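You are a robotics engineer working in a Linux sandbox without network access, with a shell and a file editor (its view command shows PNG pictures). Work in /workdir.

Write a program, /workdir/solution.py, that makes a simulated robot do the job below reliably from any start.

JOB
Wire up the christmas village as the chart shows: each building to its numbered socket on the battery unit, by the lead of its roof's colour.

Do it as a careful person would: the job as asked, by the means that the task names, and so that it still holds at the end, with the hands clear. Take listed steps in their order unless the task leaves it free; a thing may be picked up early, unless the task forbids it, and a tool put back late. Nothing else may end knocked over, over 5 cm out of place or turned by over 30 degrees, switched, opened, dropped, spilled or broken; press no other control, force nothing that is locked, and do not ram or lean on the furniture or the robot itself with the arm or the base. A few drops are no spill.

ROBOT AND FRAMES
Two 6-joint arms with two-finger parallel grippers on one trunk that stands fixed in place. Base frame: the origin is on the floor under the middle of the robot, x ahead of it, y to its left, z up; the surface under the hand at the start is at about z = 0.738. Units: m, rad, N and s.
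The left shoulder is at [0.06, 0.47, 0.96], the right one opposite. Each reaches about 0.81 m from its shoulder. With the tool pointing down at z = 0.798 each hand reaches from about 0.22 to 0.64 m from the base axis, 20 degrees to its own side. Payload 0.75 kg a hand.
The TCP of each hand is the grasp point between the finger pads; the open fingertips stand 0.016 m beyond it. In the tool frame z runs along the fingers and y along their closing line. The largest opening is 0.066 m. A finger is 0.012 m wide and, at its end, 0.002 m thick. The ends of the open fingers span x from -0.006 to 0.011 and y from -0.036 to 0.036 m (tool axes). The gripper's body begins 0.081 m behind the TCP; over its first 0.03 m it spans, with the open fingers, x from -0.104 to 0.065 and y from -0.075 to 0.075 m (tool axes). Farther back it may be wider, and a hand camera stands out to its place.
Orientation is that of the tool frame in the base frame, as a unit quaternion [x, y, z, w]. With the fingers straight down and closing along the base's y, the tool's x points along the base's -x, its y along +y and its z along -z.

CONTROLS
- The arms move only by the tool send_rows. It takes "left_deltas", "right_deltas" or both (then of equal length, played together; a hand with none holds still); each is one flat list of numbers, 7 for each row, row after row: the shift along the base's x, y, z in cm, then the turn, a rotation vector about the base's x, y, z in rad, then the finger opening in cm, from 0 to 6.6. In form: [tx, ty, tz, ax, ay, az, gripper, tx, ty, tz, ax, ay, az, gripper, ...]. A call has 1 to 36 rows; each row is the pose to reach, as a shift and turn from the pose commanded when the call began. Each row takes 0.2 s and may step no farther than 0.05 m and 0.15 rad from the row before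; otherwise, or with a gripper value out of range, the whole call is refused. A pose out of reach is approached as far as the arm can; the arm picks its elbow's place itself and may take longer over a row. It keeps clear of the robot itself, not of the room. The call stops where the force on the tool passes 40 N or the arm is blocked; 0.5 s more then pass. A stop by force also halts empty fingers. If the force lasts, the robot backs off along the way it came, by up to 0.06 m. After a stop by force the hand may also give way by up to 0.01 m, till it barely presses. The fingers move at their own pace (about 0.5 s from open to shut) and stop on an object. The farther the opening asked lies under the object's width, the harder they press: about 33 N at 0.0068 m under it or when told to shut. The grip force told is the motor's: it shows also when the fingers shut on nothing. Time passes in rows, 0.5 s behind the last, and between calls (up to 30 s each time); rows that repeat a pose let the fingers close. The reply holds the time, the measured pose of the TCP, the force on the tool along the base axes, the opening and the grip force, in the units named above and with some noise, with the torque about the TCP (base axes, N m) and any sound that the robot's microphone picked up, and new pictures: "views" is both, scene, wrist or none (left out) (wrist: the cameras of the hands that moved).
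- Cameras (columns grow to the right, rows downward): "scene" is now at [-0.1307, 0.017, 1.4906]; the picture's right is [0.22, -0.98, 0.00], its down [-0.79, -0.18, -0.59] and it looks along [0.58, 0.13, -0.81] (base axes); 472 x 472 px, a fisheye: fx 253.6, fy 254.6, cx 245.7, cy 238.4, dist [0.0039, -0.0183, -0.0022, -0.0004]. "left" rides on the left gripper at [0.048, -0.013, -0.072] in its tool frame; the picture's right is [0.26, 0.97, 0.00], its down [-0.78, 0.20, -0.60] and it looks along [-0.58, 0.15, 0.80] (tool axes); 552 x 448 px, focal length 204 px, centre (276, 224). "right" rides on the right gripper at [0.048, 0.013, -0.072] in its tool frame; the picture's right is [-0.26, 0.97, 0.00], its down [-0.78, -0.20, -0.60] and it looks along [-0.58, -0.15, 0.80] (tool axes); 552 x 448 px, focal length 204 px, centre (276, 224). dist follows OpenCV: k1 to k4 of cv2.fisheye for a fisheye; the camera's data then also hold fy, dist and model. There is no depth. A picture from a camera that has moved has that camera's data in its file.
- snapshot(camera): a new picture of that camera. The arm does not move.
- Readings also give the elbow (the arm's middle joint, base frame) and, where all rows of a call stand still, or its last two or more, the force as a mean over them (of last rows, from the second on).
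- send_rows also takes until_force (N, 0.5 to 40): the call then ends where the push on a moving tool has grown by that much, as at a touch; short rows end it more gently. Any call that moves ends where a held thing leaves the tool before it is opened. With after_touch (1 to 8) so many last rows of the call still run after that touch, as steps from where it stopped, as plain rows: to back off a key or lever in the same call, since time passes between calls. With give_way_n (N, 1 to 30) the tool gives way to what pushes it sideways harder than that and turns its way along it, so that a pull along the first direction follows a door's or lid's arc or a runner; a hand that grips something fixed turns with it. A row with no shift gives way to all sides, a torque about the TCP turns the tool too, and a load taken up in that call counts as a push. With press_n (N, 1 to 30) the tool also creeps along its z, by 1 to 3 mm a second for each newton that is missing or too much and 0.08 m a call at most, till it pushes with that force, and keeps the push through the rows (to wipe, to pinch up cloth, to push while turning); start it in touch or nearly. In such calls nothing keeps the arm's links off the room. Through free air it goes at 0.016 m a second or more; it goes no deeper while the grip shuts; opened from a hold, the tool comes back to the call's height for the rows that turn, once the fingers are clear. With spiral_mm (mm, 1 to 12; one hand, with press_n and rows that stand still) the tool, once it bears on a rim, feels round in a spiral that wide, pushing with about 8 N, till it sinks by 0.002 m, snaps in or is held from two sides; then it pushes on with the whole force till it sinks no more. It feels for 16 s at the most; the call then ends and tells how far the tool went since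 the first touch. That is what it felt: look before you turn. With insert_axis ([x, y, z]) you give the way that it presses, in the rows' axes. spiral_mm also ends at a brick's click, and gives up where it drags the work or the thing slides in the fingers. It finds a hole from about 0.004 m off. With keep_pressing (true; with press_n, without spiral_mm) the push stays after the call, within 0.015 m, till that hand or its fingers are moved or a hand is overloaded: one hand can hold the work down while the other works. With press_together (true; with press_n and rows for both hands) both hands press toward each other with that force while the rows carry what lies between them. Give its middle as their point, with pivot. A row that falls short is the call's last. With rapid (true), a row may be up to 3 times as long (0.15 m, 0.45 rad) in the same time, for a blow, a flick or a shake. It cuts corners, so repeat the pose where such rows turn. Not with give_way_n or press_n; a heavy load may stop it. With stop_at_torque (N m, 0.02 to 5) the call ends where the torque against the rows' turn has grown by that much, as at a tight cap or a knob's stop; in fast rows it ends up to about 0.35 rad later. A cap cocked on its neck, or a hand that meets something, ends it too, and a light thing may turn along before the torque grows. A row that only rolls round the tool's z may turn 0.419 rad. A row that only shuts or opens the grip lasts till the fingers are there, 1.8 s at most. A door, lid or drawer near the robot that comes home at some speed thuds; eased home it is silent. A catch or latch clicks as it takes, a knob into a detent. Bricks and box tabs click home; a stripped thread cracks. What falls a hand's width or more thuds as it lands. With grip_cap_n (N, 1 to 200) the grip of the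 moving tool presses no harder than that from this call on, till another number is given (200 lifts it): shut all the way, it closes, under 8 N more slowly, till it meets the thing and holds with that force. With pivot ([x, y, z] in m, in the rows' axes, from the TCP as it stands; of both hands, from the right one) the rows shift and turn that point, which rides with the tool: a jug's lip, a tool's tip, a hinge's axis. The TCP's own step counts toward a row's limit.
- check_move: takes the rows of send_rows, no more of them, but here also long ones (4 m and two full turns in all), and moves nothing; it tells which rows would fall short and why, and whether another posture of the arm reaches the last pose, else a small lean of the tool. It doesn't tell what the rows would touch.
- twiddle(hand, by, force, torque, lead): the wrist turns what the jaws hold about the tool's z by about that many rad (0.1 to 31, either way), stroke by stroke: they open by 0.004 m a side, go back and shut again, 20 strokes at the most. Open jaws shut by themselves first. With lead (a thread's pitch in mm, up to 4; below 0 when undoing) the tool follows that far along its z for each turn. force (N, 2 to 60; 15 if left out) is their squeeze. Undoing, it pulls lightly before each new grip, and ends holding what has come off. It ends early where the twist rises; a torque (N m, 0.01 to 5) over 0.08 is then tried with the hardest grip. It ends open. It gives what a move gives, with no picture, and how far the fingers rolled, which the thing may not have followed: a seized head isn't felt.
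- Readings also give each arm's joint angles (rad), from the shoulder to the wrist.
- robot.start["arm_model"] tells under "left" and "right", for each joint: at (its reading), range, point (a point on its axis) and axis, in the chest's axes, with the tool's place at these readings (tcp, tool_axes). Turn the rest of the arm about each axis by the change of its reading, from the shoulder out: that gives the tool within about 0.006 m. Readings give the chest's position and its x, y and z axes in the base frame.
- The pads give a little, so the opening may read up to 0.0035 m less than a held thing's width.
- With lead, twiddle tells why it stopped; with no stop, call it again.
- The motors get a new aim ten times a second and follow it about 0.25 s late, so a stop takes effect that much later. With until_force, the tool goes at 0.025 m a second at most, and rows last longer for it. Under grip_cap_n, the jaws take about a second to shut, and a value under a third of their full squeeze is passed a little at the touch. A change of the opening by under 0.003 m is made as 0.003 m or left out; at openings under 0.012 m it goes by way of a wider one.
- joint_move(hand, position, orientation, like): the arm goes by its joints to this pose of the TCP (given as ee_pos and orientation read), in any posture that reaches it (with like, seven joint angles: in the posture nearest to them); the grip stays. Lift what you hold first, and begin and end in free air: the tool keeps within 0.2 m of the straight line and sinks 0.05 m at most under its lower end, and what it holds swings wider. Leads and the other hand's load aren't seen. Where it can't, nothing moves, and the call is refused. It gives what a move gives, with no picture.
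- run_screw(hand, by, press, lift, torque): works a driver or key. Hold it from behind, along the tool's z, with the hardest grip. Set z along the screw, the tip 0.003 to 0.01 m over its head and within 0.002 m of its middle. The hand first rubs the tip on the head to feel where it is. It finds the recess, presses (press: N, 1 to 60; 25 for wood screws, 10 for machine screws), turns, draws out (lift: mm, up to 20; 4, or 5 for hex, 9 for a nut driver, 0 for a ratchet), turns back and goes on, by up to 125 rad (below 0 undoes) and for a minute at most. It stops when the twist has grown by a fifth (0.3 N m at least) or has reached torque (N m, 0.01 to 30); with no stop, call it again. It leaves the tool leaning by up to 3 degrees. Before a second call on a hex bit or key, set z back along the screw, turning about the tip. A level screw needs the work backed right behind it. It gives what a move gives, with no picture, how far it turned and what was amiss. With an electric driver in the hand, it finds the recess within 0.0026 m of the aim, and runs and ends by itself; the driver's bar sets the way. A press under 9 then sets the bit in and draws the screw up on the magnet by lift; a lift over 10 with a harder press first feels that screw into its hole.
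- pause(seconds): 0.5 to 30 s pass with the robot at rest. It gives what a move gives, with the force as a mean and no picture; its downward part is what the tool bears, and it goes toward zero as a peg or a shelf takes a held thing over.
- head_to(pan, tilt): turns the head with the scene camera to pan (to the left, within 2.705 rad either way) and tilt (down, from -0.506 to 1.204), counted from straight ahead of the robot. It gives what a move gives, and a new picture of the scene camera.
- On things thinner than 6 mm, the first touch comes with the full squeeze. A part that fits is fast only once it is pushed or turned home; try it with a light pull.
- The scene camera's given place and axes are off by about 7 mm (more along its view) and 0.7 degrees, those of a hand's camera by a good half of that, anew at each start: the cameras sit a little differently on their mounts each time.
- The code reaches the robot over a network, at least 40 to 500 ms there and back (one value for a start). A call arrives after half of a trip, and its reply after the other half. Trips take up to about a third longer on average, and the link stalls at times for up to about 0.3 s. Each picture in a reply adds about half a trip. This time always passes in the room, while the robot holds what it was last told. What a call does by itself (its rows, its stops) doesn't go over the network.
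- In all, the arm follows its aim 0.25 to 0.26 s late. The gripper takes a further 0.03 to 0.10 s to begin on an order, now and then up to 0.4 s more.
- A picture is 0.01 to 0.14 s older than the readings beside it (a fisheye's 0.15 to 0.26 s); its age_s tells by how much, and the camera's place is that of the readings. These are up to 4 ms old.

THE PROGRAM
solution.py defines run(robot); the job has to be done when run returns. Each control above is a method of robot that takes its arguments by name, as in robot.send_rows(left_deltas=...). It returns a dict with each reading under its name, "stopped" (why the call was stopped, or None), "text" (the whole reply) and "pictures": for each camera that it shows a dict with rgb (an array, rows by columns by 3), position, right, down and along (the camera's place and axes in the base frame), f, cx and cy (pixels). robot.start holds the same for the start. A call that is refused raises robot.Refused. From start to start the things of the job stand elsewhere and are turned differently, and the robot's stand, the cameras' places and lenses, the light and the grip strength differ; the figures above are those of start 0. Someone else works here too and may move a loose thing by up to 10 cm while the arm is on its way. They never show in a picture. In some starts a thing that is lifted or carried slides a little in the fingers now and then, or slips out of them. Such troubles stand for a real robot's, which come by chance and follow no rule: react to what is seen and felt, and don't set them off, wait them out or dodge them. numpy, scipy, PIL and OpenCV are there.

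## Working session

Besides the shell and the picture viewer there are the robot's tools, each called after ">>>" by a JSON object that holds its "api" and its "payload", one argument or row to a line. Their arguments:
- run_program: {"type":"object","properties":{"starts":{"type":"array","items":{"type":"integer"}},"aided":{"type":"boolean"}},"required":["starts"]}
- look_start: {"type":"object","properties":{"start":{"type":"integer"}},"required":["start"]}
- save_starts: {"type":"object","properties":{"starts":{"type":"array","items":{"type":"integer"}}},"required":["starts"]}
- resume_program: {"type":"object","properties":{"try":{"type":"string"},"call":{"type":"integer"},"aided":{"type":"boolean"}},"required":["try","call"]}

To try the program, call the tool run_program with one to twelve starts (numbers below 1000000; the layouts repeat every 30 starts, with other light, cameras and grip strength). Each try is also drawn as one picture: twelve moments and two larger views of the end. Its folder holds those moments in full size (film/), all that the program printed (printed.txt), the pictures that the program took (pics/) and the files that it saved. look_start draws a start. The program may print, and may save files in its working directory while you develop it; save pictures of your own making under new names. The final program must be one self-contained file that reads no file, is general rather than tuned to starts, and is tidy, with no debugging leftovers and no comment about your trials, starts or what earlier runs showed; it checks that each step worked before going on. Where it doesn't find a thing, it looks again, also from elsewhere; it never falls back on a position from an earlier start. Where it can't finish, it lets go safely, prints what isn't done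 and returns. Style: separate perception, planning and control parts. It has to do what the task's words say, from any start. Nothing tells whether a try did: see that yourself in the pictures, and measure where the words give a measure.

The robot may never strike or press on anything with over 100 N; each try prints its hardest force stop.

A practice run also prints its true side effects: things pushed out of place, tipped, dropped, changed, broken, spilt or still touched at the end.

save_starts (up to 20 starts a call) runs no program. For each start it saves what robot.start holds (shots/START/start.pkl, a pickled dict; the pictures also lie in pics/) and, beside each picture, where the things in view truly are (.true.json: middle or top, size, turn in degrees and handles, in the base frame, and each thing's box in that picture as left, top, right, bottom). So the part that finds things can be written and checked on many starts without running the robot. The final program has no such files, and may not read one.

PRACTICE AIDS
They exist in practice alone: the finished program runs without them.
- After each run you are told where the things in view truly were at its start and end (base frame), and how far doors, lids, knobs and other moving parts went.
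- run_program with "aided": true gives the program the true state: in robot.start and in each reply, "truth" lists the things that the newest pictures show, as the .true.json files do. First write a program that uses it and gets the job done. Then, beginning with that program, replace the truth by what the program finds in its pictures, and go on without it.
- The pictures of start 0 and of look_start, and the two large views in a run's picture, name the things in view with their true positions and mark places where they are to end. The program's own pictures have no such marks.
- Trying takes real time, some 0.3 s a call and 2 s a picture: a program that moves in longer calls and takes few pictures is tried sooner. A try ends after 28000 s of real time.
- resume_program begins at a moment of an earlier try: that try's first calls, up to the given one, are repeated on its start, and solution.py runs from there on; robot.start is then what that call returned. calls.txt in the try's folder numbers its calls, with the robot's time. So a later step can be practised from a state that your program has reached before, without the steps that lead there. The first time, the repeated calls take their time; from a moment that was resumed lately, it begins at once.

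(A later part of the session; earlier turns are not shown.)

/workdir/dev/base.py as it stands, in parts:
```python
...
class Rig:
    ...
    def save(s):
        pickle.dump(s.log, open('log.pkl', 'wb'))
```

```bash
cd /workdir/src; cat 20_model.py 34_plugs.py 34z_cords.py
```

```text
# ----------------------------------------------------------------------------
# Models of the hand and of the things
# ----------------------------------------------------------------------------

TABLE_GUESS = 0.74                          # only to begin the search for the true height
SOCKETS = 6
SOCKET_PITCH = 0.04
RING_RADIUS, HOLE_RADIUS = 0.0092, 0.0035
DIGIT_OFFSET = -0.029                       # from a socket toward the unit's front
UNIT_HEIGHT, BASE_HEIGHT, HOUSE_HEIGHT, CHART_HEIGHT = 0.036, 0.018, 0.16, 0.3
CHART_SLOPE = np.radians(55)
PLUG_RADIUS, BODY_HALF, PLUG_HALF = 0.006, 0.013, 0.023     # pin and cord sleeve end at PLUG_HALF
HALF_SEATED = 0.019                         # the height of a plug's middle over its socket before it snaps home
COLOURS = {"red": (0.95, 0.29, 0.28), "orange": (1.1, 0.65, 0.35), "yellow": (1.15, 1.08, 0.48),
           "green": (0.4, 0.74, 0.42), "blue": (0.38, 0.57, 0.94), "purple": (0.62, 0.4, 0.78)}   # shares of white
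WIDE_OPEN = 0.066

# Cross-sections in the tool frame: z, x from, x to, y from, y to (fingers: y from the pad).
FINGER = np.array([[0.0155, -0.0015, 0.0085, 0, 0.002], [-0.042, -0.0135, 0.022, 0, 0.023],
                   [-0.055, -0.016, 0.030, 0, 0.027], [-0.081, -0.010, 0.024, 0, 0.027]])
HAND_PARTS = [[[-0.081, -0.030, 0.035, -0.075, 0.075], [-0.115, -0.030, 0.035, -0.075, 0.075]],
              [[-0.095, -0.103, -0.030, -0.022, 0.022], [-0.135, -0.118, -0.030, -0.022, 0.022]],
              [[-0.070, 0.040, 0.056, -0.028, 0.028], [-0.082, 0.035, 0.067, -0.028, 0.028],
               [-0.100, 0.035, 0.060, -0.028, 0.028]],
              [[-0.115, -0.050, 0.035, -0.035, 0.035], [-0.235, -0.055, 0.035, -0.035, 0.035]]]
CAMERA_BACK = np.array([0.06, 0, -0.1])
OWN_PLATE = np.array([0.1, 0, 0.83])        # the grey plate between the arms, which shows the head camera's colour cast


def finger_sections(opening, side):
    return np.c_[FINGER[:, :3], side * (FINGER[:, 3:] + opening / 2)]


def outline_points(sections, step):
    """Points all over the skin of a body that is given by rectangular cross-sections."""
    def spread(a, b):
        return np.linspace(a, b, 2 + int(np.max(np.abs(b - a)) / step))

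    sections, points = np.array(sections), []
    for near, far in zip(sections, sections[1:]):
        for z, x0, x1, y0, y1 in spread(near, far):
            points += [(x, y, z) for x in spread(x0, x1) for y in spread(y0, y1)
                       if x in (x0, x1) or y in (y0, y1) or z == sections[0, 0]]
    return np.array(points)


@lru_cache(maxsize=None)
def hand_points(opening):
    fingers = [outline_points(finger_sections(opening, side), 0.008) for side in (1, -1)]
    return np.vstack(fingers + [outline_points(part, 0.018) for part in HAND_PARTS])


@dataclass
class Block:
    """An upright obstacle: its extent along x and y of a level frame, and its top's height."""
    frame: Pose
    x: tuple
    y: tuple
    top: float

    def beside(self, points):
        local = self.frame.to_local(points)[..., :2]
        return np.maximum([self.x[0], self.y[0]] - local, local - [self.x[1], self.y[1]])

    def shrunk(self, by):
        return replace(self, x=(self.x[0] + by, self.x[1] - by), y=(self.y[0] + by, self.y[1] - by))

    def covers(self, points, margin=0.0):
        return self.beside(points).max(-1) < margin

    def distance(self, points):
        gaps = np.concatenate([self.beside(points), points[..., 2:] - self.top], -1)
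        return np.linalg.norm(np.maximum(gaps, 0), axis=-1) + np.minimum(gaps.max(-1), 0)


def socket_places():
    """The sockets in the battery unit's frame (x to its back, y to its left), number 1 first."""
    return np.outer((SOCKETS - 1) / 2 - np.arange(SOCKETS), [0, SOCKET_PITCH, 0])


@dataclass(eq=False)
class Plug:
    colour: str
    middle: np.ndarray
    axis: np.ndarray                                # toward the pin
    score: float = 0.0
    seen_from: np.ndarray = field(default=None, repr=False)

    def carried(self, frame):
        """The plug in the outer frame, where it is given in this one."""
        return Plug(self.colour, frame.to_world(self.middle), frame.R @ self.axis, self.score)

    @property
    def tip(self):
        return self.middle + PLUG_HALF * self.axis

    def block(self):
        return Block(Pose.level(self.middle, yaw_of(self.axis)), (-0.02, 0.02), (-0.004, 0.004), self.middle[2] + 0.004)


@dataclass(frozen=True)
class End:
    """One of the twelve connections to make."""
    colour: str
    at_unit: bool

    def __str__(self):
        return f"{self.colour} lead at the {'battery unit' if self.at_unit else 'building'}"


@dataclass
class Village:
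    """What is known of the things on the table."""
    table: float = TABLE_GUESS
    unit: Pose = None                               # on top, in the middle of the row of sockets
    face: np.ndarray = None                         # the markings on the unit's top
    buildings: dict = field(default_factory=dict)   # by colour: at the socket, x toward the house
    chart: list = None                              # the colour for each of the unit's sockets
    loose: list = field(default_factory=list)       # plugs, as they were last seen lying
    cords: np.ndarray = field(default_factory=lambda: np.zeros((0, 3)))    # places at which cords were last seen
    seated: set = field(default_factory=set)        # ends
    unsnapped: set = field(default_factory=set)     # those of them that were not heard to go home

    def socket(self, end):
        if end.at_unit:
            return self.unit * Pose(socket_places()[self.chart.index(end.colour)])
        return self.buildings[end.colour]

    def side(self, colour):
        """1 for the buildings in the left half of the row, -1 for the others."""
        return 1 if self.buildings[colour].p[1] > np.median([frame.p[1] for frame in self.buildings.values()]) else -1

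    def plugs(self, colour, least=0.0):
        """The two likeliest loose plugs of a colour, as far as they have this score."""
        return sorted((plug for plug in self.loose if plug.colour == colour and plug.score >= least),
                      key=lambda plug: -plug.score)[:2]

    def flats(self):
        """What a plug can lie on."""
        return [Block(self.unit, (-1, 1), (-1, 1), self.table),
                Block(self.unit, (-0.044, 0.036), (-0.125, 0.125), self.table + UNIT_HEIGHT),
                *(Block(frame, (-0.022, 0.102), (-0.05, 0.05), self.table + BASE_HEIGHT)
                  for frame in self.buildings.values())]

    def flat_under(self, place):
        table, *raised = self.flats()
        return max((flat for flat in raised if flat.covers(place) and flat.top < place[2] + PLUG_RADIUS),
                   key=lambda flat: flat.top, default=table)

    def lying(self, plug):
        """The plug set level on what is under it, or None if it hangs or leans."""
        height = self.flat_under(plug.middle).top + PLUG_RADIUS
        if plug.middle[2] > height + 0.007 or abs(plug.axis[2]) > 0.3:
            return None
        return Plug(plug.colour, np.r_[plug.middle[:2], height], heading(yaw_of(plug.axis)), plug.score)

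    def uprights(self):
        """The houses, the seated plugs and the chart."""
        row = Pose([np.median([frame.p[0] for frame in self.buildings.values()]), 0, 0])
        sockets = [self.socket(end) for end in self.seated]
        width = (-PLUG_RADIUS, PLUG_RADIUS)
        return [*(Block(frame, (0.03, 0.102), (-0.046, 0.046), self.table + HOUSE_HEIGHT)
                  for frame in self.buildings.values()),
                *(Block(socket, width, width, socket.p[2] + BODY_HALF + PLUG_HALF) for socket in sockets),
                Block(row, (0.15, 1), (-1, 1), self.table + CHART_HEIGHT)]

    def blocks(self):
        """All obstacles; until the buildings are found, generous steps over where they may be."""
        if self.buildings:
            return self.flats() + self.uprights()
        ahead = Pose([self.unit.p[0] if self.unit else 0.4, 0, 0])
        return [Block(ahead, (-1, 1), (-1, 1), self.table + 0.07),
                Block(ahead, (0.06, 1), (-1, 1), self.table + HOUSE_HEIGHT + 0.01),
                Block(ahead, (0.22, 1), (-1, 1), self.table + CHART_HEIGHT)]
# ----------------------------------------------------------------------------
# Perception: the plugs
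# ----------------------------------------------------------------------------

def plug_outline(sides=12, shoulder=(0.0052,) * 2, sleeve=0.0042):
    """Points round a plug's coloured part: x toward the pin, y, a rim's height, the outward x and y."""
    def rim(x, y):
        return x, y, np.sqrt(PLUG_RADIUS**2 - y**2), np.sign(x), 0

    half = ([(x, PLUG_RADIUS, 0, 0, 1) for x in np.linspace(-0.0115, 0.0115, sides)]
            + [(x, sleeve + 0.15 * (x + BODY_HALF), 0, 0, 1) for x in np.linspace(-0.0215, -0.0155, 5)]
            + [rim(BODY_HALF, y) for y in np.linspace(0.0005, 0.0048, 5)]
            + [rim(-BODY_HALF, y) for y in shoulder])
    return np.vstack([half, np.multiply(half, [1, -1, 1, 1, -1])])


# The last column tells where along the plug its own colour is sampled for each point.
OUTLINE = np.array([[*row, 0.3 * row[0]] for row in plug_outline()])
OUTLINE_IN_HAND = np.array([[*row, row[0] - 0.003 * row[3]] for row in plug_outline() if not -0.012 < row[0] < 0.007])
OUTLINE_STANDING = np.array([[*row, row[0] - 0.003 * row[3]]
                             for row in plug_outline(6, (0.0044, 0.0048, 0.0052) * 4, 0.0036)])
FAINT, LIKELY, SURE = 0.04, 0.15, 0.6       # scores of plugs
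SCATTER = np.vstack([np.zeros(5), np.random.default_rng(0).uniform(-1, 1, (300, 5))])


def outline_scores(view, camera, outline, middles, axes, gap):
    """How well a view shows a plug's outline at each of many poses, given in the same frame as the camera."""
    x, y, rim, out_x, out_y, core_x = outline.T
    middles, axes = camera.to_local(middles), axes @ camera.R
    behind = np.sum(middles * axes, -1, keepdims=True)
    facing = unit(behind * axes - middles)
    frames = np.stack([axes, np.cross(facing, axes), facing], 1)
    z = rim * np.sign((x + behind) * out_x)
    outer, inner, core = (
        sample(view.tint, view.lens.pixels(middles[:, None] + np.stack(np.broadcast_arrays(*spot, z), -1) @ frames))
        for spot in [(x + gap * out_x, y + gap * out_y), (x - gap * out_x, y - gap * out_y), (core_x, 0.3 * y)])
    outside, inside = np.linalg.norm(outer - core, axis=-1), np.linalg.norm(inner - core, axis=-1)
    return np.mean((outside - inside) / (outside + inside + 0.1), -1)


def loose_plug_scores(views, middles, axes, gap):
    """How well the views show a whole plug, with its bare pin, at each of many poses."""
    spine, total = np.array([-0.019, -0.008, 0, 0.008, 0.0165, 0.0185, 0.0205]), 0
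    for view in views:
        vivid = sample(view.vividness, view.pixels(middles[:, None] + spine[:, None] * axes[:, None]))
        bare = ramp(vivid[:, spine > BODY_HALF].mean(1) / (vivid[:, spine < BODY_HALF].mean(1) + 0.01), 1, 0)
        total += 0.75 * outline_scores(view, view.camera, OUTLINE, middles, axes, gap) + 0.25 * bare
    return total / len(views)


def fit_plug(scoring, guess, shifts, swings, gaps):
    """Move a plug onto its picture in ever finer steps.

    The rows of shifts (up to three) and swings (up to two) tell how far its middle and axis may move.
    """
    middle, axis, scale = guess.middle, guess.axis, 1.0
    for gap in gaps:
        middles = middle + scale * SCATTER[:, :len(shifts)] @ shifts
        axes = unit(axis + scale * SCATTER[:, 3:3 + len(swings)] @ swings)
        scores = scoring(middles, axes, gap)
        best = np.argsort(-scores)[:4]
        middle, axis, scale = middles[best].mean(0), unit(axes[best].mean(0)), scale * 0.55
    return Plug(guess.colour, middle, axis, float(scores[best].mean()))


def portrait(view, plug):
    """A plug's picture, and how far each cell of it lies toward the pin and to the side."""
    facing = np.cross(plug.axis, np.cross(view.camera.p - plug.middle, plug.axis))
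    patch = Patch(view, Pose(plug.middle, frame_from(facing, plug.axis)), 0.03, 0.03, 0.001)
    return patch, *patch.stencil(0.0295)


def judged(view, plug):
    """The plug with its colour, and a score from 0 to 1 for a plain, vivid body, a sleeve and a bare pin."""
    patch, x, y = portrait(view, plug)
    body = (abs(x) < 0.0105) & (abs(y) < 0.0035)
    pin, sleeve = ((abs(x - at) < 0.003) & (abs(y) < 0.0015) for at in (0.0195, -0.0185))
    flanks = [(abs(x) < 0.012) & (abs(y - side) < 0.0025) for side in (-0.01, 0.01)]
    ratio = patch.rgb / view.white
    tones, vivid, colour = tone(ratio), abs(chroma(ratio)), np.median(ratio[body], 0)
    name, unlike = colour_name(colour), np.linalg.norm(tones - tone(colour), axis=-1)
    proud = min(np.linalg.norm(tones[pin] - np.median(tones[np.roll(pin, side, 1)], 0), axis=-1).mean()
                for side in (-6, 6))
    cues = [ramp(plug.score, 0.35, 0.55) * ramp(plug.score, -0.2, 0.8),
            ramp(np.ptp(colour) / np.ptp(COLOURS[name]), 0.48, 0.66),
            ramp(colour.sum() / sum(COLOURS[name]), 0.35, 0.58, 0.2),
            ramp(min(np.median(unlike[flank]) for flank in flanks), 0.12, 0.3),
            ramp(np.percentile(unlike[body], 60), 0.56, 0.3, 0.2),
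            ramp(np.percentile(unlike[sleeve], 30), 0.62, 0.35, 0.4),
            ramp(np.percentile(vivid[pin], 30) / (np.median(vivid[body]) + 0.01), 1.05, 0.42, 0.15),
            ramp(proud, 0.05, 0.3, 0.2)]
    return Plug(name, plug.middle, plug.axis, float(np.prod(cues)), view.camera.p)


def find_blobs(patch, white):
    """The places of coloured spots that are thicker than a cord."""
    ratio, ground = patch.rgb / white, cv2.medianBlur(patch.rgb.astype(np.uint8), 27) / white
    strength = np.maximum(np.linalg.norm(tone(ratio) - tone(ground), axis=-1),
                          0.6 * np.linalg.norm(tint(ratio) - tint(ground), axis=-1)) * (np.ptp(ratio, axis=-1) > 0.1)
    thick = cv2.morphologyEx(strength, cv2.MORPH_OPEN, cv2.getStructuringElement(cv2.MORPH_ELLIPSE, (5, 5)))
    return patch.place(peaks(cv2.GaussianBlur(thick, (0, 0), 3) * patch.seen, 0.06, 6))


def likeliest_plug(views, places, tilts=(0,)):
    """The likeliest plug about these places, in any direction; from one view alone it is taken to lie level there."""
    grid = np.array(list(product(np.linspace(-0.016, 0.016, 9), (-0.003, 0, 0.003), [0])))
    turns = np.array([turn(UP * yaw) @ turn([0, tilt, 0]) for yaw in np.radians(range(0, 360, 15)) for tilt in tilts])
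    shifts, axes = np.vstack(grid @ turns.transpose(0, 2, 1)), np.repeat(turns[..., 0], len(grid), 0)
    scoring, in_space = partial(loose_plug_scores, views), len(views) > 1
    scores = np.concatenate([scoring(place + shifts, axes, 0.0025) for place in places])
    middles, axes = np.vstack([place + shifts for place in places]), np.tile(axes, (len(places), 1))
    pixel = np.linalg.norm(places[0] - views[0].camera.p) / views[0].lens.focal[0]
    least, found = max(0.2, 0.6 * scores.max()), []
    while not found or (len(found) < (2 if found[0].score > SURE else 5) and scores.max() > least):
        guess = Plug(None, middles[scores.argmax()], axes[scores.argmax()])
        scores[(axes @ guess.axis > 0.5) & (np.linalg.norm(middles - guess.middle, axis=1) < 0.007)] = -1
        plug = fit_plug(scoring, guess, 0.004 * np.eye(3)[:2 + in_space],
                        0.25 * np.array([np.cross(UP, guess.axis), UP])[:1 + in_space],
                        np.linspace(0.0022, min(0.002, 1.15 * pixel), 4 + in_space))
        verdicts = sorted((judged(view, plug) for view in views), key=lambda verdict: verdict.score)
        found.append(verdicts[(len(views) - 1) // 2])
    return max(found, key=lambda plug: plug.score)


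def plug_in_space(views, seen):
    """From several views, a plug that was seen in one and may hang, lean or lie under cords."""
    down = seen.middle - seen.seen_from
    search = partial(likeliest_plug, places=[seen.middle + down * up / down[2] for up in np.arange(0, 0.07, 0.008)],
                     tilts=np.radians([0, 25, -25, 50, -50]))
    found = [replace(seen, score=0.0), search(views)]
    if found[1].score < SURE or found[1].colour != seen.colour:
        found.append(search([unveiled(view, seen.colour) for view in views]))
    return max((plug for plug in found if plug.colour == seen.colour), key=lambda plug: plug.score)


def resting_place(view, place, village):
    """Where a plug lies that is seen in the direction of this place; None if something upright is there."""
    eye = view.camera.p

    def on_ray(height):
        return eye + np.multiply.outer((height - eye[2]) / (place[2] - eye[2]), place - eye)

    top = max(flat.top for flat in village.flats() if flat.covers(on_ray(flat.top + PLUG_RADIUS)))
    ray = on_ray(top + np.arange(PLUG_RADIUS, 0.09, 0.004))
    return ray[0] if all(block.distance(ray).min() > 0.003 for block in village.uprights()) else None


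def in_plain_sight(view, places):
    """Whether a view looks steeply down on these places, and shows what is round them."""
    down = places - view.camera.p
    around = places[..., None, :] + 0.018 * np.array([heading(yaw) for yaw in np.arange(6) * np.pi / 3])
    return (np.linalg.norm(down[..., :2], axis=-1) < -down[..., 2]) & view.shows(around).all(-1)


def find_plugs(view, village):
    """The loose plugs under a hand's camera."""
    below = np.r_[view.camera.p[:2], village.table + PLUG_RADIUS]
    radius = view.camera.p[2] - below[2]
    found = []
    for blob in find_blobs(Patch(view, Pose(below), radius, radius, 0.0015), view.white):
        place = resting_place(view, blob, village) if in_plain_sight(view, blob) else None
        if place is not None:
            found.append(likeliest_plug([view], [place]))
    return [plug for plug in found if plug.score > FAINT
            and plug is max((other for other in found if np.linalg.norm(other.middle - plug.middle) < 0.011),
                            key=lambda other: other.score)]


def refind_plug(view, plug):
    """A closer look at a lying plug that was seen before; None if it doesn't lie there any more."""
    across, scoring = np.cross(UP, plug.axis), partial(loose_plug_scores, [view])
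    for buried, aside in product((False, True), (0, 0.008, -0.008)):
        found = likeliest_plug([unveiled(view, plug.colour) if buried else view], [plug.middle + aside * across])
        if found.colour == plug.colour and found.score > LIKELY and angle_between(found.axis, plug.axis) < 0.4:
            return found
    found = fit_plug(scoring, plug, 0.005 * np.eye(3)[:2], [0.1 * across], (0.002, 0.0016, 0.0012, 0.001))
    return found if found.score > 0.4 else None


def held_plug(view, mount, guess):
    """How far a plug of known slant sticks out of the fingers, in the tool's frame."""
    shifts = np.array([0.008 * guess.axis, [0, 0.0025, 0]])
    return fit_plug(partial(outline_scores, view, mount, OUTLINE_IN_HAND), guess, shifts,
                    np.zeros((0, 3)), (0.0015, 0.0012, 0.0009, 0.0007, 0.0006, 0.0006))
# ----------------------------------------------------------------------------
# Perception: the cords
# ----------------------------------------------------------------------------

def cord_mask(patch, white):
    """The cells that differ in hue from the table, or lie on a thin line that is brighter and more colourful."""
    def ground(image):
        disc = cv2.getStructuringElement(cv2.MORPH_ELLIPSE, (int(0.011 / patch.cell) | 1,) * 2)
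        return cv2.morphologyEx(np.where(patch.seen, image, 9), cv2.MORPH_OPEN, disc)

    ratio = patch.rgb / white
    rich, bright = np.ptp(ratio, axis=-1), ratio.max(-1)
    off_hue = abs(wrap(hue(ratio) - hue(ratio[patch.seen].sum(0))))
    return patch.seen & (abs(chroma(ratio)) > 0.25) & (
        (off_hue > 0.22) & (rich > 0.1) | (rich > 1.25 * ground(rich) + 0.04) & (bright > 1.12 * ground(bright)))


def cords_beside(view, frame):
    """The places along a frame's x at which cords cross the lanes to both sides of a plug that lies in its origin."""
    patch = Patch(view, frame, 0.07, 0.04, 0.001)
    x, y, _ = np.moveaxis(frame.to_local(patch.points), -1, 0)
    patch.seen &= abs(y) > 0.009
    return x[(cord_mask(patch, view.white) & (abs(y) < 0.016)).sum(1) > 2, 0]


def cords_below(view, table):
    """The places on the table at which a view shows cords."""
    radius = view.camera.p[2] - table
    patch = Patch(view, Pose(np.r_[view.camera.p[:2], table + 0.004]), radius, radius, 0.0015)
    return patch.points[::3, ::3][(mean_over(cord_mask(patch, view.white), np.ones((3, 3))) > 0.3)[::3, ::3]]


def cords_on(view, plug):
    """Which cells of a held plug's portrait show another cord over it, or its own cord close beside it."""
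    patch, x, y = portrait(view, plug)
    itself = (abs(x) < 0.0115) & (abs(y) < 0.0035) | (abs(x + 0.016) < 0.0045) & (abs(y) < 0.0015)
    beside = (abs(x) < 0.024) & (abs(abs(y) - 0.01) < 0.0025)
    ratio = patch.rgb / view.white
    own, table, rich = np.median(ratio[itself], 0), np.median(ratio[patch.seen], 0), np.ptp(ratio, axis=-1)
    off_own, off_table = (abs(wrap(hue(ratio) - hue(colour))) for colour in (own, table))
    stands_out = (rich > 0.8 * np.ptp(own)) & ((off_table > 0.22) | (rich > 1.35 * np.ptp(table) + 0.04))
    return (abs(chroma(ratio)) > 0.35) & (itself & (off_own > 0.3) | beside & (off_own < 0.15) & stands_out)


def unveiled(view, colour):
    """The view with the cords of other colours painted out, so that a plug under them shows whole."""
    ratio = view.rgb / view.white
    table = np.median(ratio[view.free > 0], 0)
    off_own, off_table = (abs(wrap(hue(ratio) - hue(known))) for known in (COLOURS[colour], table))
    foreign = ((off_own > 0.35) & (off_table > 0.35) & (view.vividness > 0.2) & (np.ptp(ratio, axis=-1) > 0.07))
    clean = View(view.picture, view.calibration, view.angles, view.free)
    clean.rgb[:] = cv2.inpaint(view.rgb.astype(np.uint8), cv2.dilate(foreign.astype(np.uint8), np.ones((3, 3))),
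                               3, cv2.INPAINT_NS)
    return clean
```

```bash
cd /workdir/src; cat 50_control.py 35_sockets.py; cd ..; cat dev/resume.py | head -60; cat dev/build.sh
```

```text
# ----------------------------------------------------------------------------
# Control: one arm
# ----------------------------------------------------------------------------

class Setback(Exception):
    """A step did not work out; the job may try it another way."""


# By how much a joint's aim has to lead it: against the weight (per metre of lever), and against friction.
SAG = np.array([0, 0.041, 0.032, 0.075, 0.065, 0])
FRICTION = np.array([0.0045, -0.001, 0.007, 0.002, 0.001, 0.005])
LOAD_FRICTION = np.array([0, 0.028, 0, 0.02, 0.01, 0])
COMPLIANCE = np.array([0.009, 0.0042, 0.0044, 0.014, 0.0125, 0.09])     # and against a torque, per N m
CIRCLING = (0.6, 1, 1, 1, 1, 1, 1, 0.8, 0.6, 0.3)
ROW_SHIFT, ROW_TURN, ROWS_PER_CALL = 0.048, 0.145, 36


class Arm:
    """Moves one arm through true postures, and keeps track of what its motors aim at."""

    def __init__(self, robot, hand):
        self.robot, self.hand = robot, hand
        self.kinematics = Kinematics(hand, robot.start["arm_model"][hand], robot.start["chest position"])
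        self.calibration = Calibration(self.kinematics)
        self.snapped = False
        self.note(robot.start)
        picture = robot.start["pictures"][hand]
        self.lens, self.nominal_mount = Lens(picture), self.read.inverse() * camera_pose(picture)
        self.opening = WIDE_OPEN
        self.aim, self.aim_known = self.read, True

    def note(self, reply):
        self.reply = reply
        self.snapped |= "snap" in str(reply.get("heard"))
        self.angles = np.array(self.reading("joint angles"))[JOINTS]
        self.read = Pose(self.reading("ee_pos"), Rotation.from_quat(self.reading("orientation")).as_matrix())

    def reading(self, name):
        return self.reply[f"{self.hand}_{name}"]

    @property
    def posture(self):
        return self.angles + self.calibration.offsets

    @property
    def pose(self):
        return self.calibration.true(self.angles, self.read)

    @property
    def mount(self):
        return self.nominal_mount * self.calibration.mount

    def free_pixels(self, opening):
        return self.lens.free_of_fingers(self.mount, opening)

    def look(self):
        picture = self.robot.snapshot(camera=self.hand)["pictures"][self.hand]
        return View(picture, self.calibration, self.angles, self.free_pixels(self.reading("grip_width")))

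    def lag(self, angles):
        """The lead that holds each joint, and how much more it takes to move it."""
        tool = self.kinematics.forward(angles)
        levers = self.kinematics.jacobian(angles, tool.p - 0.1 * tool.R[:, 2])[2]
        return SAG * levers, FRICTION + LOAD_FRICTION * abs(levers)

    def strain(self, force):
        """The lead of each joint that makes the fingertips push with this force."""
        return COMPLIANCE * (force @ self.kinematics.jacobian(self.angles, self.read.to_world(FINGERTIP)))

    def send(self, aims):
        """Play aims for the motors, split into rows and calls of allowed length."""
        rows = []
        for a, b in zip([self.aim] + aims, aims):
            steps = 1 + int(max(np.linalg.norm(b.p - a.p) / ROW_SHIFT,
                                np.linalg.norm(rotvec_of(b.R @ a.R.T)) / ROW_TURN))
            rows += [a.toward(b, (i + 1) / steps) for i in range(steps)]
        for first in range(0, len(rows), ROWS_PER_CALL):
            part = rows[first:first + ROWS_PER_CALL]
            deltas = [[*100 * (row.p - self.aim.p), *rotvec_of(row.R @ self.aim.R.T), 100 * self.opening]
                      for row in part]
            self.note(self.robot.send_rows(**{f"{self.hand}_deltas": np.round(deltas, 6).ravel().tolist()}))
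            self.aim = part[-1]
            self.check_arrival()

    def check_arrival(self):
        trouble = self.reply["stopped"] or next((key for key in self.reply if "out of reach" in key), None)
        if trouble:
            NOTE("TROUBLE", trouble, self.reading("contact_force"))
            self.aim, self.aim_known = self.kinematics.forward(self.angles + self.lag(self.angles)[0]), False
            raise Setback(f"the {self.hand} arm did not arrive: {trouble}")

    def leading(self, angles, direction):
        sag, friction = self.lag(angles)
        return angles + sag + 0.8 * friction * np.sign(direction)

    def swing(self, angles):
        """Let the robot find its own way by the joints: only so can the wrist bend to its other side."""
        aim = self.kinematics.forward(angles)
        try:
            self.note(self.robot.joint_move(hand=self.hand, position=aim.p.tolist(),
                                            orientation=Rotation.from_matrix(aim.R).as_quat().tolist(),
                                            like=np.insert(angles, 2, 0).tolist()))
        except self.robot.Refused as refusal:
            raise Setback(f"the {self.hand} arm can't go there: {refusal}") from None
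        self.aim, self.aim_known = aim, True
        self.check_arrival()

    def travel(self, path):
        """Go with even joint motion from one posture to the next."""
        stops = [self.angles] + [posture - self.calibration.offsets for posture in path]
        aims = []
        for a, b in zip(stops, stops[1:]):
            if min(abs(a[4]), b[4] * np.sign(a[4])) < LEAST_BEND / 2:
                self.send(aims)
                self.swing(self.leading(b, b - a))
                aims = []
            else:
                aims += [self.kinematics.forward(self.leading(angles, b - a))
                         for angles in np.linspace(a, b, 2 + int(effort(a, b) / 0.16))[1:]]
        self.send(aims)
        if not self.aim_known:
            self.swing(self.leading(stops[-1], stops[-1] - self.angles))
        self.note(self.robot.pause(seconds=0.5))

    def glide(self, goal, pace=0.012):
        """Go straight to a pose near by, at so many metres a row."""
        start, nearest = self.pose, self.kinematics.nearest
        swing = np.linalg.norm(rotvec_of(goal.R @ start.R.T))
        count = 1 + int(max(np.linalg.norm(goal.p - start.p) / pace, swing / 0.07))
        path = [nearest(start.toward(goal, k / count), self.posture) for k in range(count + 1)]
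        if any(q is None for q in path):
            raise Setback(f"it is out of the {self.hand} arm's reach")
        aimed, (sag, friction) = nearest(self.aim, self.angles), self.lag(self.angles)
        lead = np.zeros(6) if aimed is None else np.clip(aimed - self.angles - sag, -1.3 * friction, 1.3 * friction)
        moving, aims = np.ptp(path, axis=0) > 0.0006, []
        for before, q in zip(path, path[1:]):
            angles = self.angles + q - path[0]
            (sag, friction), direction = self.lag(angles), np.sign(q - before)
            lead = np.where(moving, direction * np.maximum(friction, direction * lead), lead)
            aims.append(self.kinematics.forward(angles + sag + lead))
        self.send(aims + aims[-1:] * 2)
        NOTE("  glide", np.round((goal.p - start.p) * 1e3, 1), np.round((self.pose.p - goal.p) * 1e3, 1), self.reading("mean force"), self.reply.get("heard") or "")

    def bear(self, push, circle=0.0, aside=0.0):
        """Bear down with so many newtons, and with a force aside; a circling aim makes friction let go."""
        (sag, friction), strain = self.lag(self.angles), self.strain(aside - push * UP)
        eased = self.angles + sag + friction * np.sign(np.round(strain / 0.004))
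        share = next((share for share in np.arange(1, 0, -0.05)
                      if self.kinematics.margin(eased + share * strain) > 0.005), 0)
        aim = self.kinematics.forward(eased + share * strain)
        self.send([aim.shifted(circle * share * heading(step * np.pi / 3))
                   for step, share in enumerate(CIRCLING) if circle] + [aim] * 3)

    def touch_down(self, goal, within):
        """Lower the hand to about a pose, in small steps, till it rests lightly on something."""
        self.glide(goal.shifted(within * UP), 0.005)
        for _ in range(3 + int(2 * within / 0.003)):
            height = self.pose.p[2]
            self.glide(Pose(np.r_[goal.p[:2], height - 0.003], goal.R), 0.002)
            if self.reading("mean force")[2] > 4.5 or height - self.pose.p[2] < 0.001:
                height = self.pose.p[2]
                give = self.kinematics.jacobian(self.angles, self.read.p)[2] @ self.strain(UP)
                self.bear(0.0055 / give)
                if height - self.pose.p[2] < 0.0023:
                    return
        raise Setback(f"the {self.hand} hand felt nothing under it")

    def grip(self, opening):
        self.opening = opening
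        self.send([self.aim] * 3)

    def holds_plug(self):
        return self.opening == 0 and abs(self.reading("grip_width") - 0.0108) < 0.002
# ----------------------------------------------------------------------------
# Perception: a socket from close by
# ----------------------------------------------------------------------------

NOTABLE_SHIFT = 0.008


def sight_hole(view, place, within, least=0.7):
    """The middle of the empty socket within this distance of a place, or None; cords may hide part of it."""
    patch = Patch(view, Pose(place), within + 0.009, within + 0.009, 0.0003)
    ratio = patch.rgb / view.white
    cords = (np.ptp(ratio, axis=-1) > 0.17) & (abs(chroma(ratio)) > 0.38)
    bare, grey = patch.seen & ~cv2.dilate(cords.astype(np.uint8), np.ones((5, 5))).astype(bool), ratio.mean(-1)
    radius = np.hypot(*patch.stencil(0.0075))
    disc, hole = radius < 0.0075, radius < HOLE_RADIUS
    shown, hole_shown = mean_over(bare, disc) + 1e-3, mean_over(bare, hole) + 1e-3
    mean, square = mean_over(grey * bare, disc) / shown, mean_over(grey**2 * bare, disc) / shown
    share = np.minimum(hole_shown * hole.sum() / (shown * disc.sum()), 0.5)
    darker = mean - mean_over(grey * bare, hole) / hole_shown
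    score = darker * np.sqrt(share / (1 - share) / (abs(square - mean**2) + 0.002))
    score *= (hole_shown > 0.45) & (shown > 0.45) & (np.linalg.norm(patch.points - place, axis=-1) < within)
    return patch.points.reshape(-1, 3)[score.argmax()] if score.max() > least else None


def shows_empty(view, hole):
    return sight_hole(view, hole, 0.004, 0.85) is not None


def plug_stands_in(view, hole, colour):
    spine = hole + np.outer(np.linspace(0.008, 0.028, 11), UP)
    return coloured(sample(view.rgb, view.pixels(spine[None])) / view.white, colour).mean() > 0.6


def standing_plug(views, hole, colour):
    """A plug that stands in a socket, as it leans, from several views."""
    def scoring(middles, axes, gap):
        return np.mean([outline_scores(view, view.camera, OUTLINE_STANDING, middles, axes, gap) for view in views], 0)

    axes = unit([[x, y, -1] for x, y in product((-0.15, 0, 0.15), repeat=2)])
    return max((fit_plug(scoring, Plug(colour, hole - 0.018 * axis, axis), 0.005 * np.eye(3), 0.12 * np.eye(3)[:2],
                         np.linspace(0.002, 0.0008, 6)) for axis in axes), key=lambda plug: plug.score)


def follow_socket(view, village, end):
    """Update the village if the view shows that a socket has been moved; tells how far it has."""
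    was = village.socket(end)
    if end.at_unit:
        found = locate_unit(view, village.face, village.unit, 0.06, 0.3)
        if found and np.linalg.norm((found * village.unit.inverse() * was).p - was.p) > NOTABLE_SHIFT:
            village.unit = found
    else:
        found = sight_hole(view, was.p, 0.045, 0.85)
        if found is not None and np.linalg.norm(found - was.p) > NOTABLE_SHIFT:
            village.buildings[end.colour] = Pose(found, was.R)
    return np.linalg.norm(village.socket(end).p - was.p)


def crossing(rays, height):
    """The place where lines of sight (eye, place seen) meet, given its height roughly."""
    rows, values = [0.08 * UP[None]], [[0.08 * height]]
    for eye, seen in rays:
        along = unit(seen - eye)
        rows.append((np.eye(3) - np.outer(along, along)) * 0.1 / np.linalg.norm(seen - eye))
        values.append(rows[-1] @ eye)
    return np.linalg.lstsq(np.vstack(rows), np.concatenate(values), rcond=None)[0]
"""resume.py RUN CALL 'code': build a solution.py that restores the state at that call and runs the code (job, village, hands, survey, k=last kept)"""
from S import *
import base64,zlib
R=Run(sys.argv[1]);call=int(sys.argv[2]);raw=pickle.load(open(R.name+'/log.pkl','rb'))[1]
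ks=[k for k in raw if k['call']<=call];k=ks[-1];k0=R.of('leads')[0];cal={x:R.cal(x,k0) for x in SIDE};v0=k0['village']
for h in SIDE: cal[h].white=np.median([s.white for q in R.of('houses') if q['hand']==h and q['call']<k0['call'] for v in [R.view(q,cal)] for s in find_buildings(v,np.r_[v0.unit.p[0]+.15,v.camera.p[1],v0.table+BASE_HEIGHT],.15,.3) if np.linalg.norm(s.frame.p-v.camera.p)<.45],0)
face=np.median([unit_face(R.view(c,cal),v0.unit) for c in R.of('cal')],0).astype(np.float16)
held=[q for q in ks if q['kind']=='held']
s0={a:b for a,b in R.log[0][2].items() if a not in('truth','text','pictures')};s0['pictures']={h:dict(p,rgb=np.zeros_like(p['rgb'])) for h,p in R.log[0][2]['pictures'].items()}
op={h:next((kw[h+'_deltas'][-1]/100 for n,kw,r in R.log[call::-1] if h+'_deltas' in kw),.066) for h in SIDE}
st=dict(k=k,white={h:cal[h].white for h in SIDE},face=face,held=held[-1] if held else None,s0=s0,now={a:b for a,b in R.reply(call).items() if a not in('pictures','text')},aim=R.log[call+1][2]['_aim'],op=op)
os.system('./build.sh')
open('/workdir/solution.py','a').write(f'''
import base64, zlib
def _revive(x):
    if isinstance(x,dict):
        d={{k:_revive(v) for k,v in x.items() if k!='__class__'}}
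        if '__class__' in x:
            o=object.__new__(globals()[x['__class__']]);o.__dict__.update(d);return o
        return d
    return type(x)(_revive(v) for v in x) if isinstance(x,(list,tuple)) else x
def _run(robot):
    st=_revive(pickle.loads(zlib.decompress(base64.b64decode("{base64.b64encode(zlib.compress(pickle.dumps(st))).decode()}"))))
    robot.start=st['s0'];_LOG[0]=('start',{{}},st['s0']);job=Job(robot);k=st['k'];village,hands,survey=job.village,job.hands,job.survey
    village.__dict__.update(vars(k['village']));village.seated=set(village.seated);village.unsnapped=set(village.unsnapped);village.face=st['face'].astype(float)
    for h,hand in hands.items():
        a=hand.arm;a.note(st['now']);a.snapped=False;a.calibration.values=k['cal'][h];a.calibration.white=st['white'][h];a.aim=Pose(*st['aim'][h]);a.opening=st['op'][h]
        hand.parked=effort(a.posture,hand.planner.rest_posture())<.15
        if a.holds_plug(): hand.held=st['held']['held'];hand.grasp=Grasp(np.arctan2(*abs(hand.held.axis[[0,2]])),0,int(np.sign(hand.held.axis[2])));hand.origin=Plug(hand.held.colour,village.unit.p+[-.05,SIDE[h]*.2,-.03],heading(-SIDE[h]*1.57));busy=hand
'''+''.join('    '+l+'\n' for l in sys.argv[3].split('\n')))
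#!/bin/bash
# build.sh [final]
cd /workdir
python3 - "$@" <<'P'
import glob,sys,re
s="\n\n".join(open(f).read() for f in sorted(glob.glob('src/*.py')))
if 'final' in sys.argv:
    s="".join(l for l in s.splitlines(True) if not re.match(r'\s*(NOTE|KEEP)\(',l))
else: s+=open('dev/tail.py').read()
compile(s,'solution.py','exec');open('solution.py','w').write(s);print(len(s.splitlines()),'lines')
P
```

View /workdir/runs/064_start233/film.png

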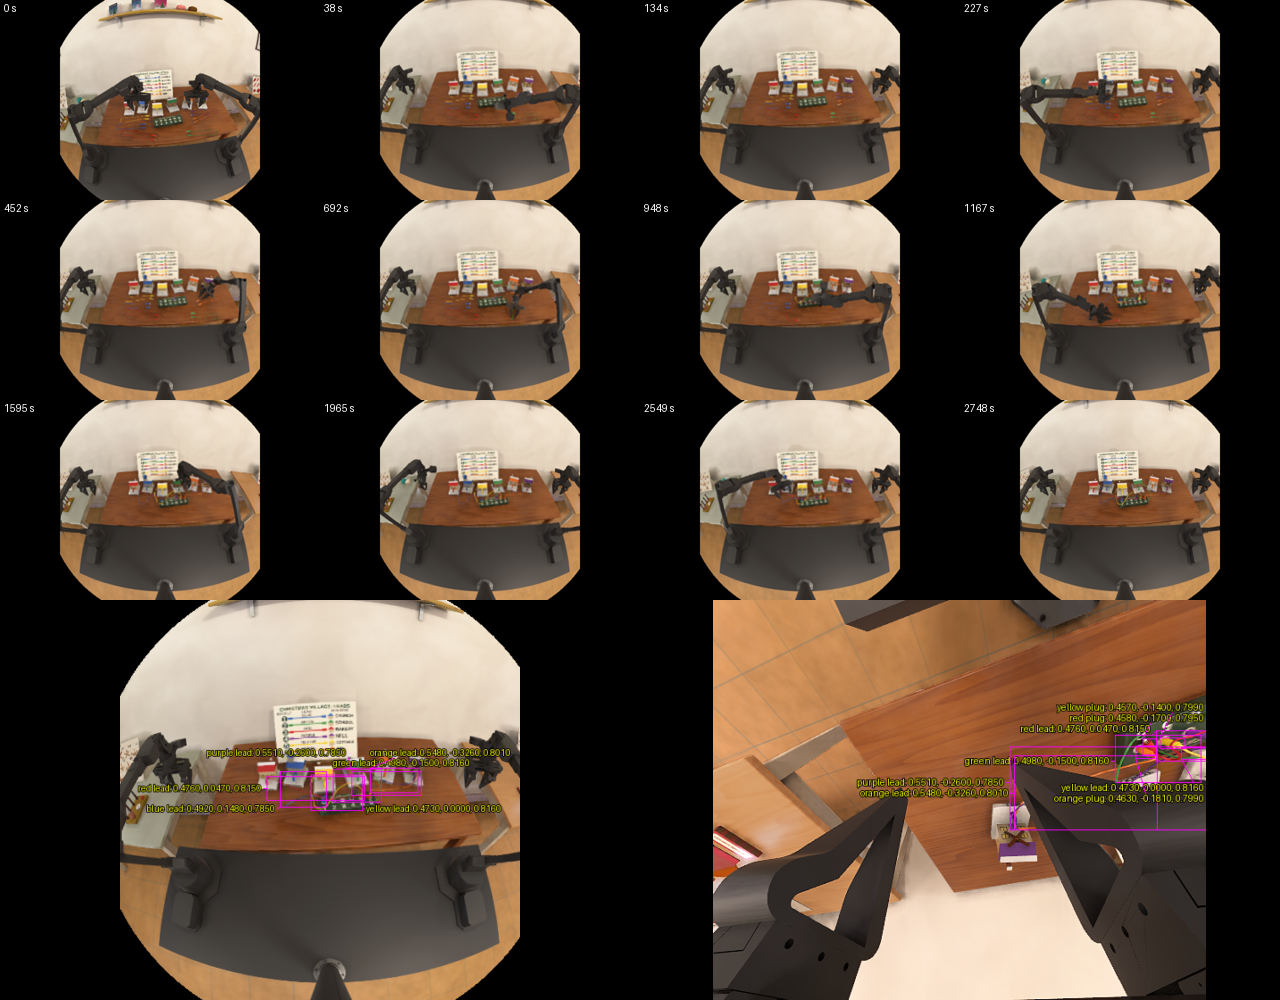

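```bash
cd /workdir; head -5 runs/064_start233/calls.txt | cut -c1-250; grep -n -i "snap\b\|snapped\|thud\|heard" runs/064_start233/calls.txt | cut -c1-200 | head -30; wc -l runs/064_start233/calls.txt; ls runs/064_start233/pics/*.png | wc -l; ls runs/064_start233/pics/*.png | sed 's/.*\///' | sort -n | tr '\n' ' ' | cut -c1-1500
```

```text
1 4.7 s send_rows
2 6.1 s pause
3 9.9 s send_rows
4 11.2 s pause
5 12.7 s head_to
1356 runs/064_start233/calls.txt
319
000_left.png 000_right.png 000_scene.png 007_scene.png 008_scene.png 012_right.png 016_right.png 020_right.png 024_right.png 028_right.png 033_right.png 037_right.png 045_right.png 052_right.png 056_right.png 060_right.png 065_right.png 069_right.png 072_right.png 078_left.png 082_left.png 086_left.png 089_left.png 094_left.png 098_left.png 101_left.png 106_left.png 111_left.png 116_left.png 119_left.png 124_left.png 127_left.png 131_left.png 135_left.png 138_left.png 141_left.png 147_right.png 150_right.png 154_right.png 158_right.png 160_right.png 168_right.png 171_right.png 174_right.png 176_right.png 196_right.png 201_right.png 205_right.png 207_right.png 215_right.png 218_right.png 220_right.png 222_right.png 242_right.png 246_right.png 250_right.png 253_right.png 264_right.png 268_right.png 270_right.png 272_right.png 290_right.png 294_right.png 299_right.png 301_right.png 307_right.png 310_right.png 312_right.png 314_right.png 333_right.png 338_right.png 342_right.png 344_right.png 351_right.png 355_right.png 357_right.png 359_right.png 383_right.png 387_right.png 391_right.png 393_right.png 400_right.png 403_right.png 405_right.png 407_right.png 427_right.png 432_left.png 436_left.png 439_left.png 446_left.png 449_left.png 451_left.png 453_left.png 478_left.png 482_left.png 487_left.png 489_left.png 496_left.png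 511_left.png 517_right.png 519_right.png 525_right.png 529_right.png 531_right.png 533_right.png 551_right.png 556_left.png 561_left.png 563_left.png 570_left
```

```bash
cd /workdir; cat > dev/sheet2.py <<'E'
"""sheet2.py RUN firstcall lastcall cols [out] [full]: contact sheet by call numbers"""
import glob,sys
from PIL import Image,ImageDraw
r=sys.argv[1];num=lambda f:int(f.split('/')[-1].split('_')[0])
fs=sorted(glob.glob(f'/workdir/runs/{r}/pics/*.png'),key=num)
a,b,cols=int(sys.argv[2]),int(sys.argv[3]),int(sys.argv[4])
fs=[f for f in fs if a<=num(f)<=b];W=1800;w=W//cols;full='full' in sys.argv;h=w*448//552 if full else w*3//4
M=Image.new('RGB',(W,h*((len(fs)+cols-1)//cols)))
for i,f in enumerate(fs):
    im=Image.open(f).convert('RGB')
    if not full: im=im.crop((96,30,456,300))
    im=im.resize((w,h),Image.LANCZOS)
    ImageDraw.Draw(im).text((3,3),f.split('/')[-1][:-4],fill=(255,255,0));M.paste(im,(i%cols*w,i//cols*h))
M.save('/workdir/dev/v/%s.png'%(sys.argv[5] if len(sys.argv)>5 else 'a'));print(len(fs))
E
python dev/sheet2.py 064_start233 556 960 8 a
```

```text
88
```

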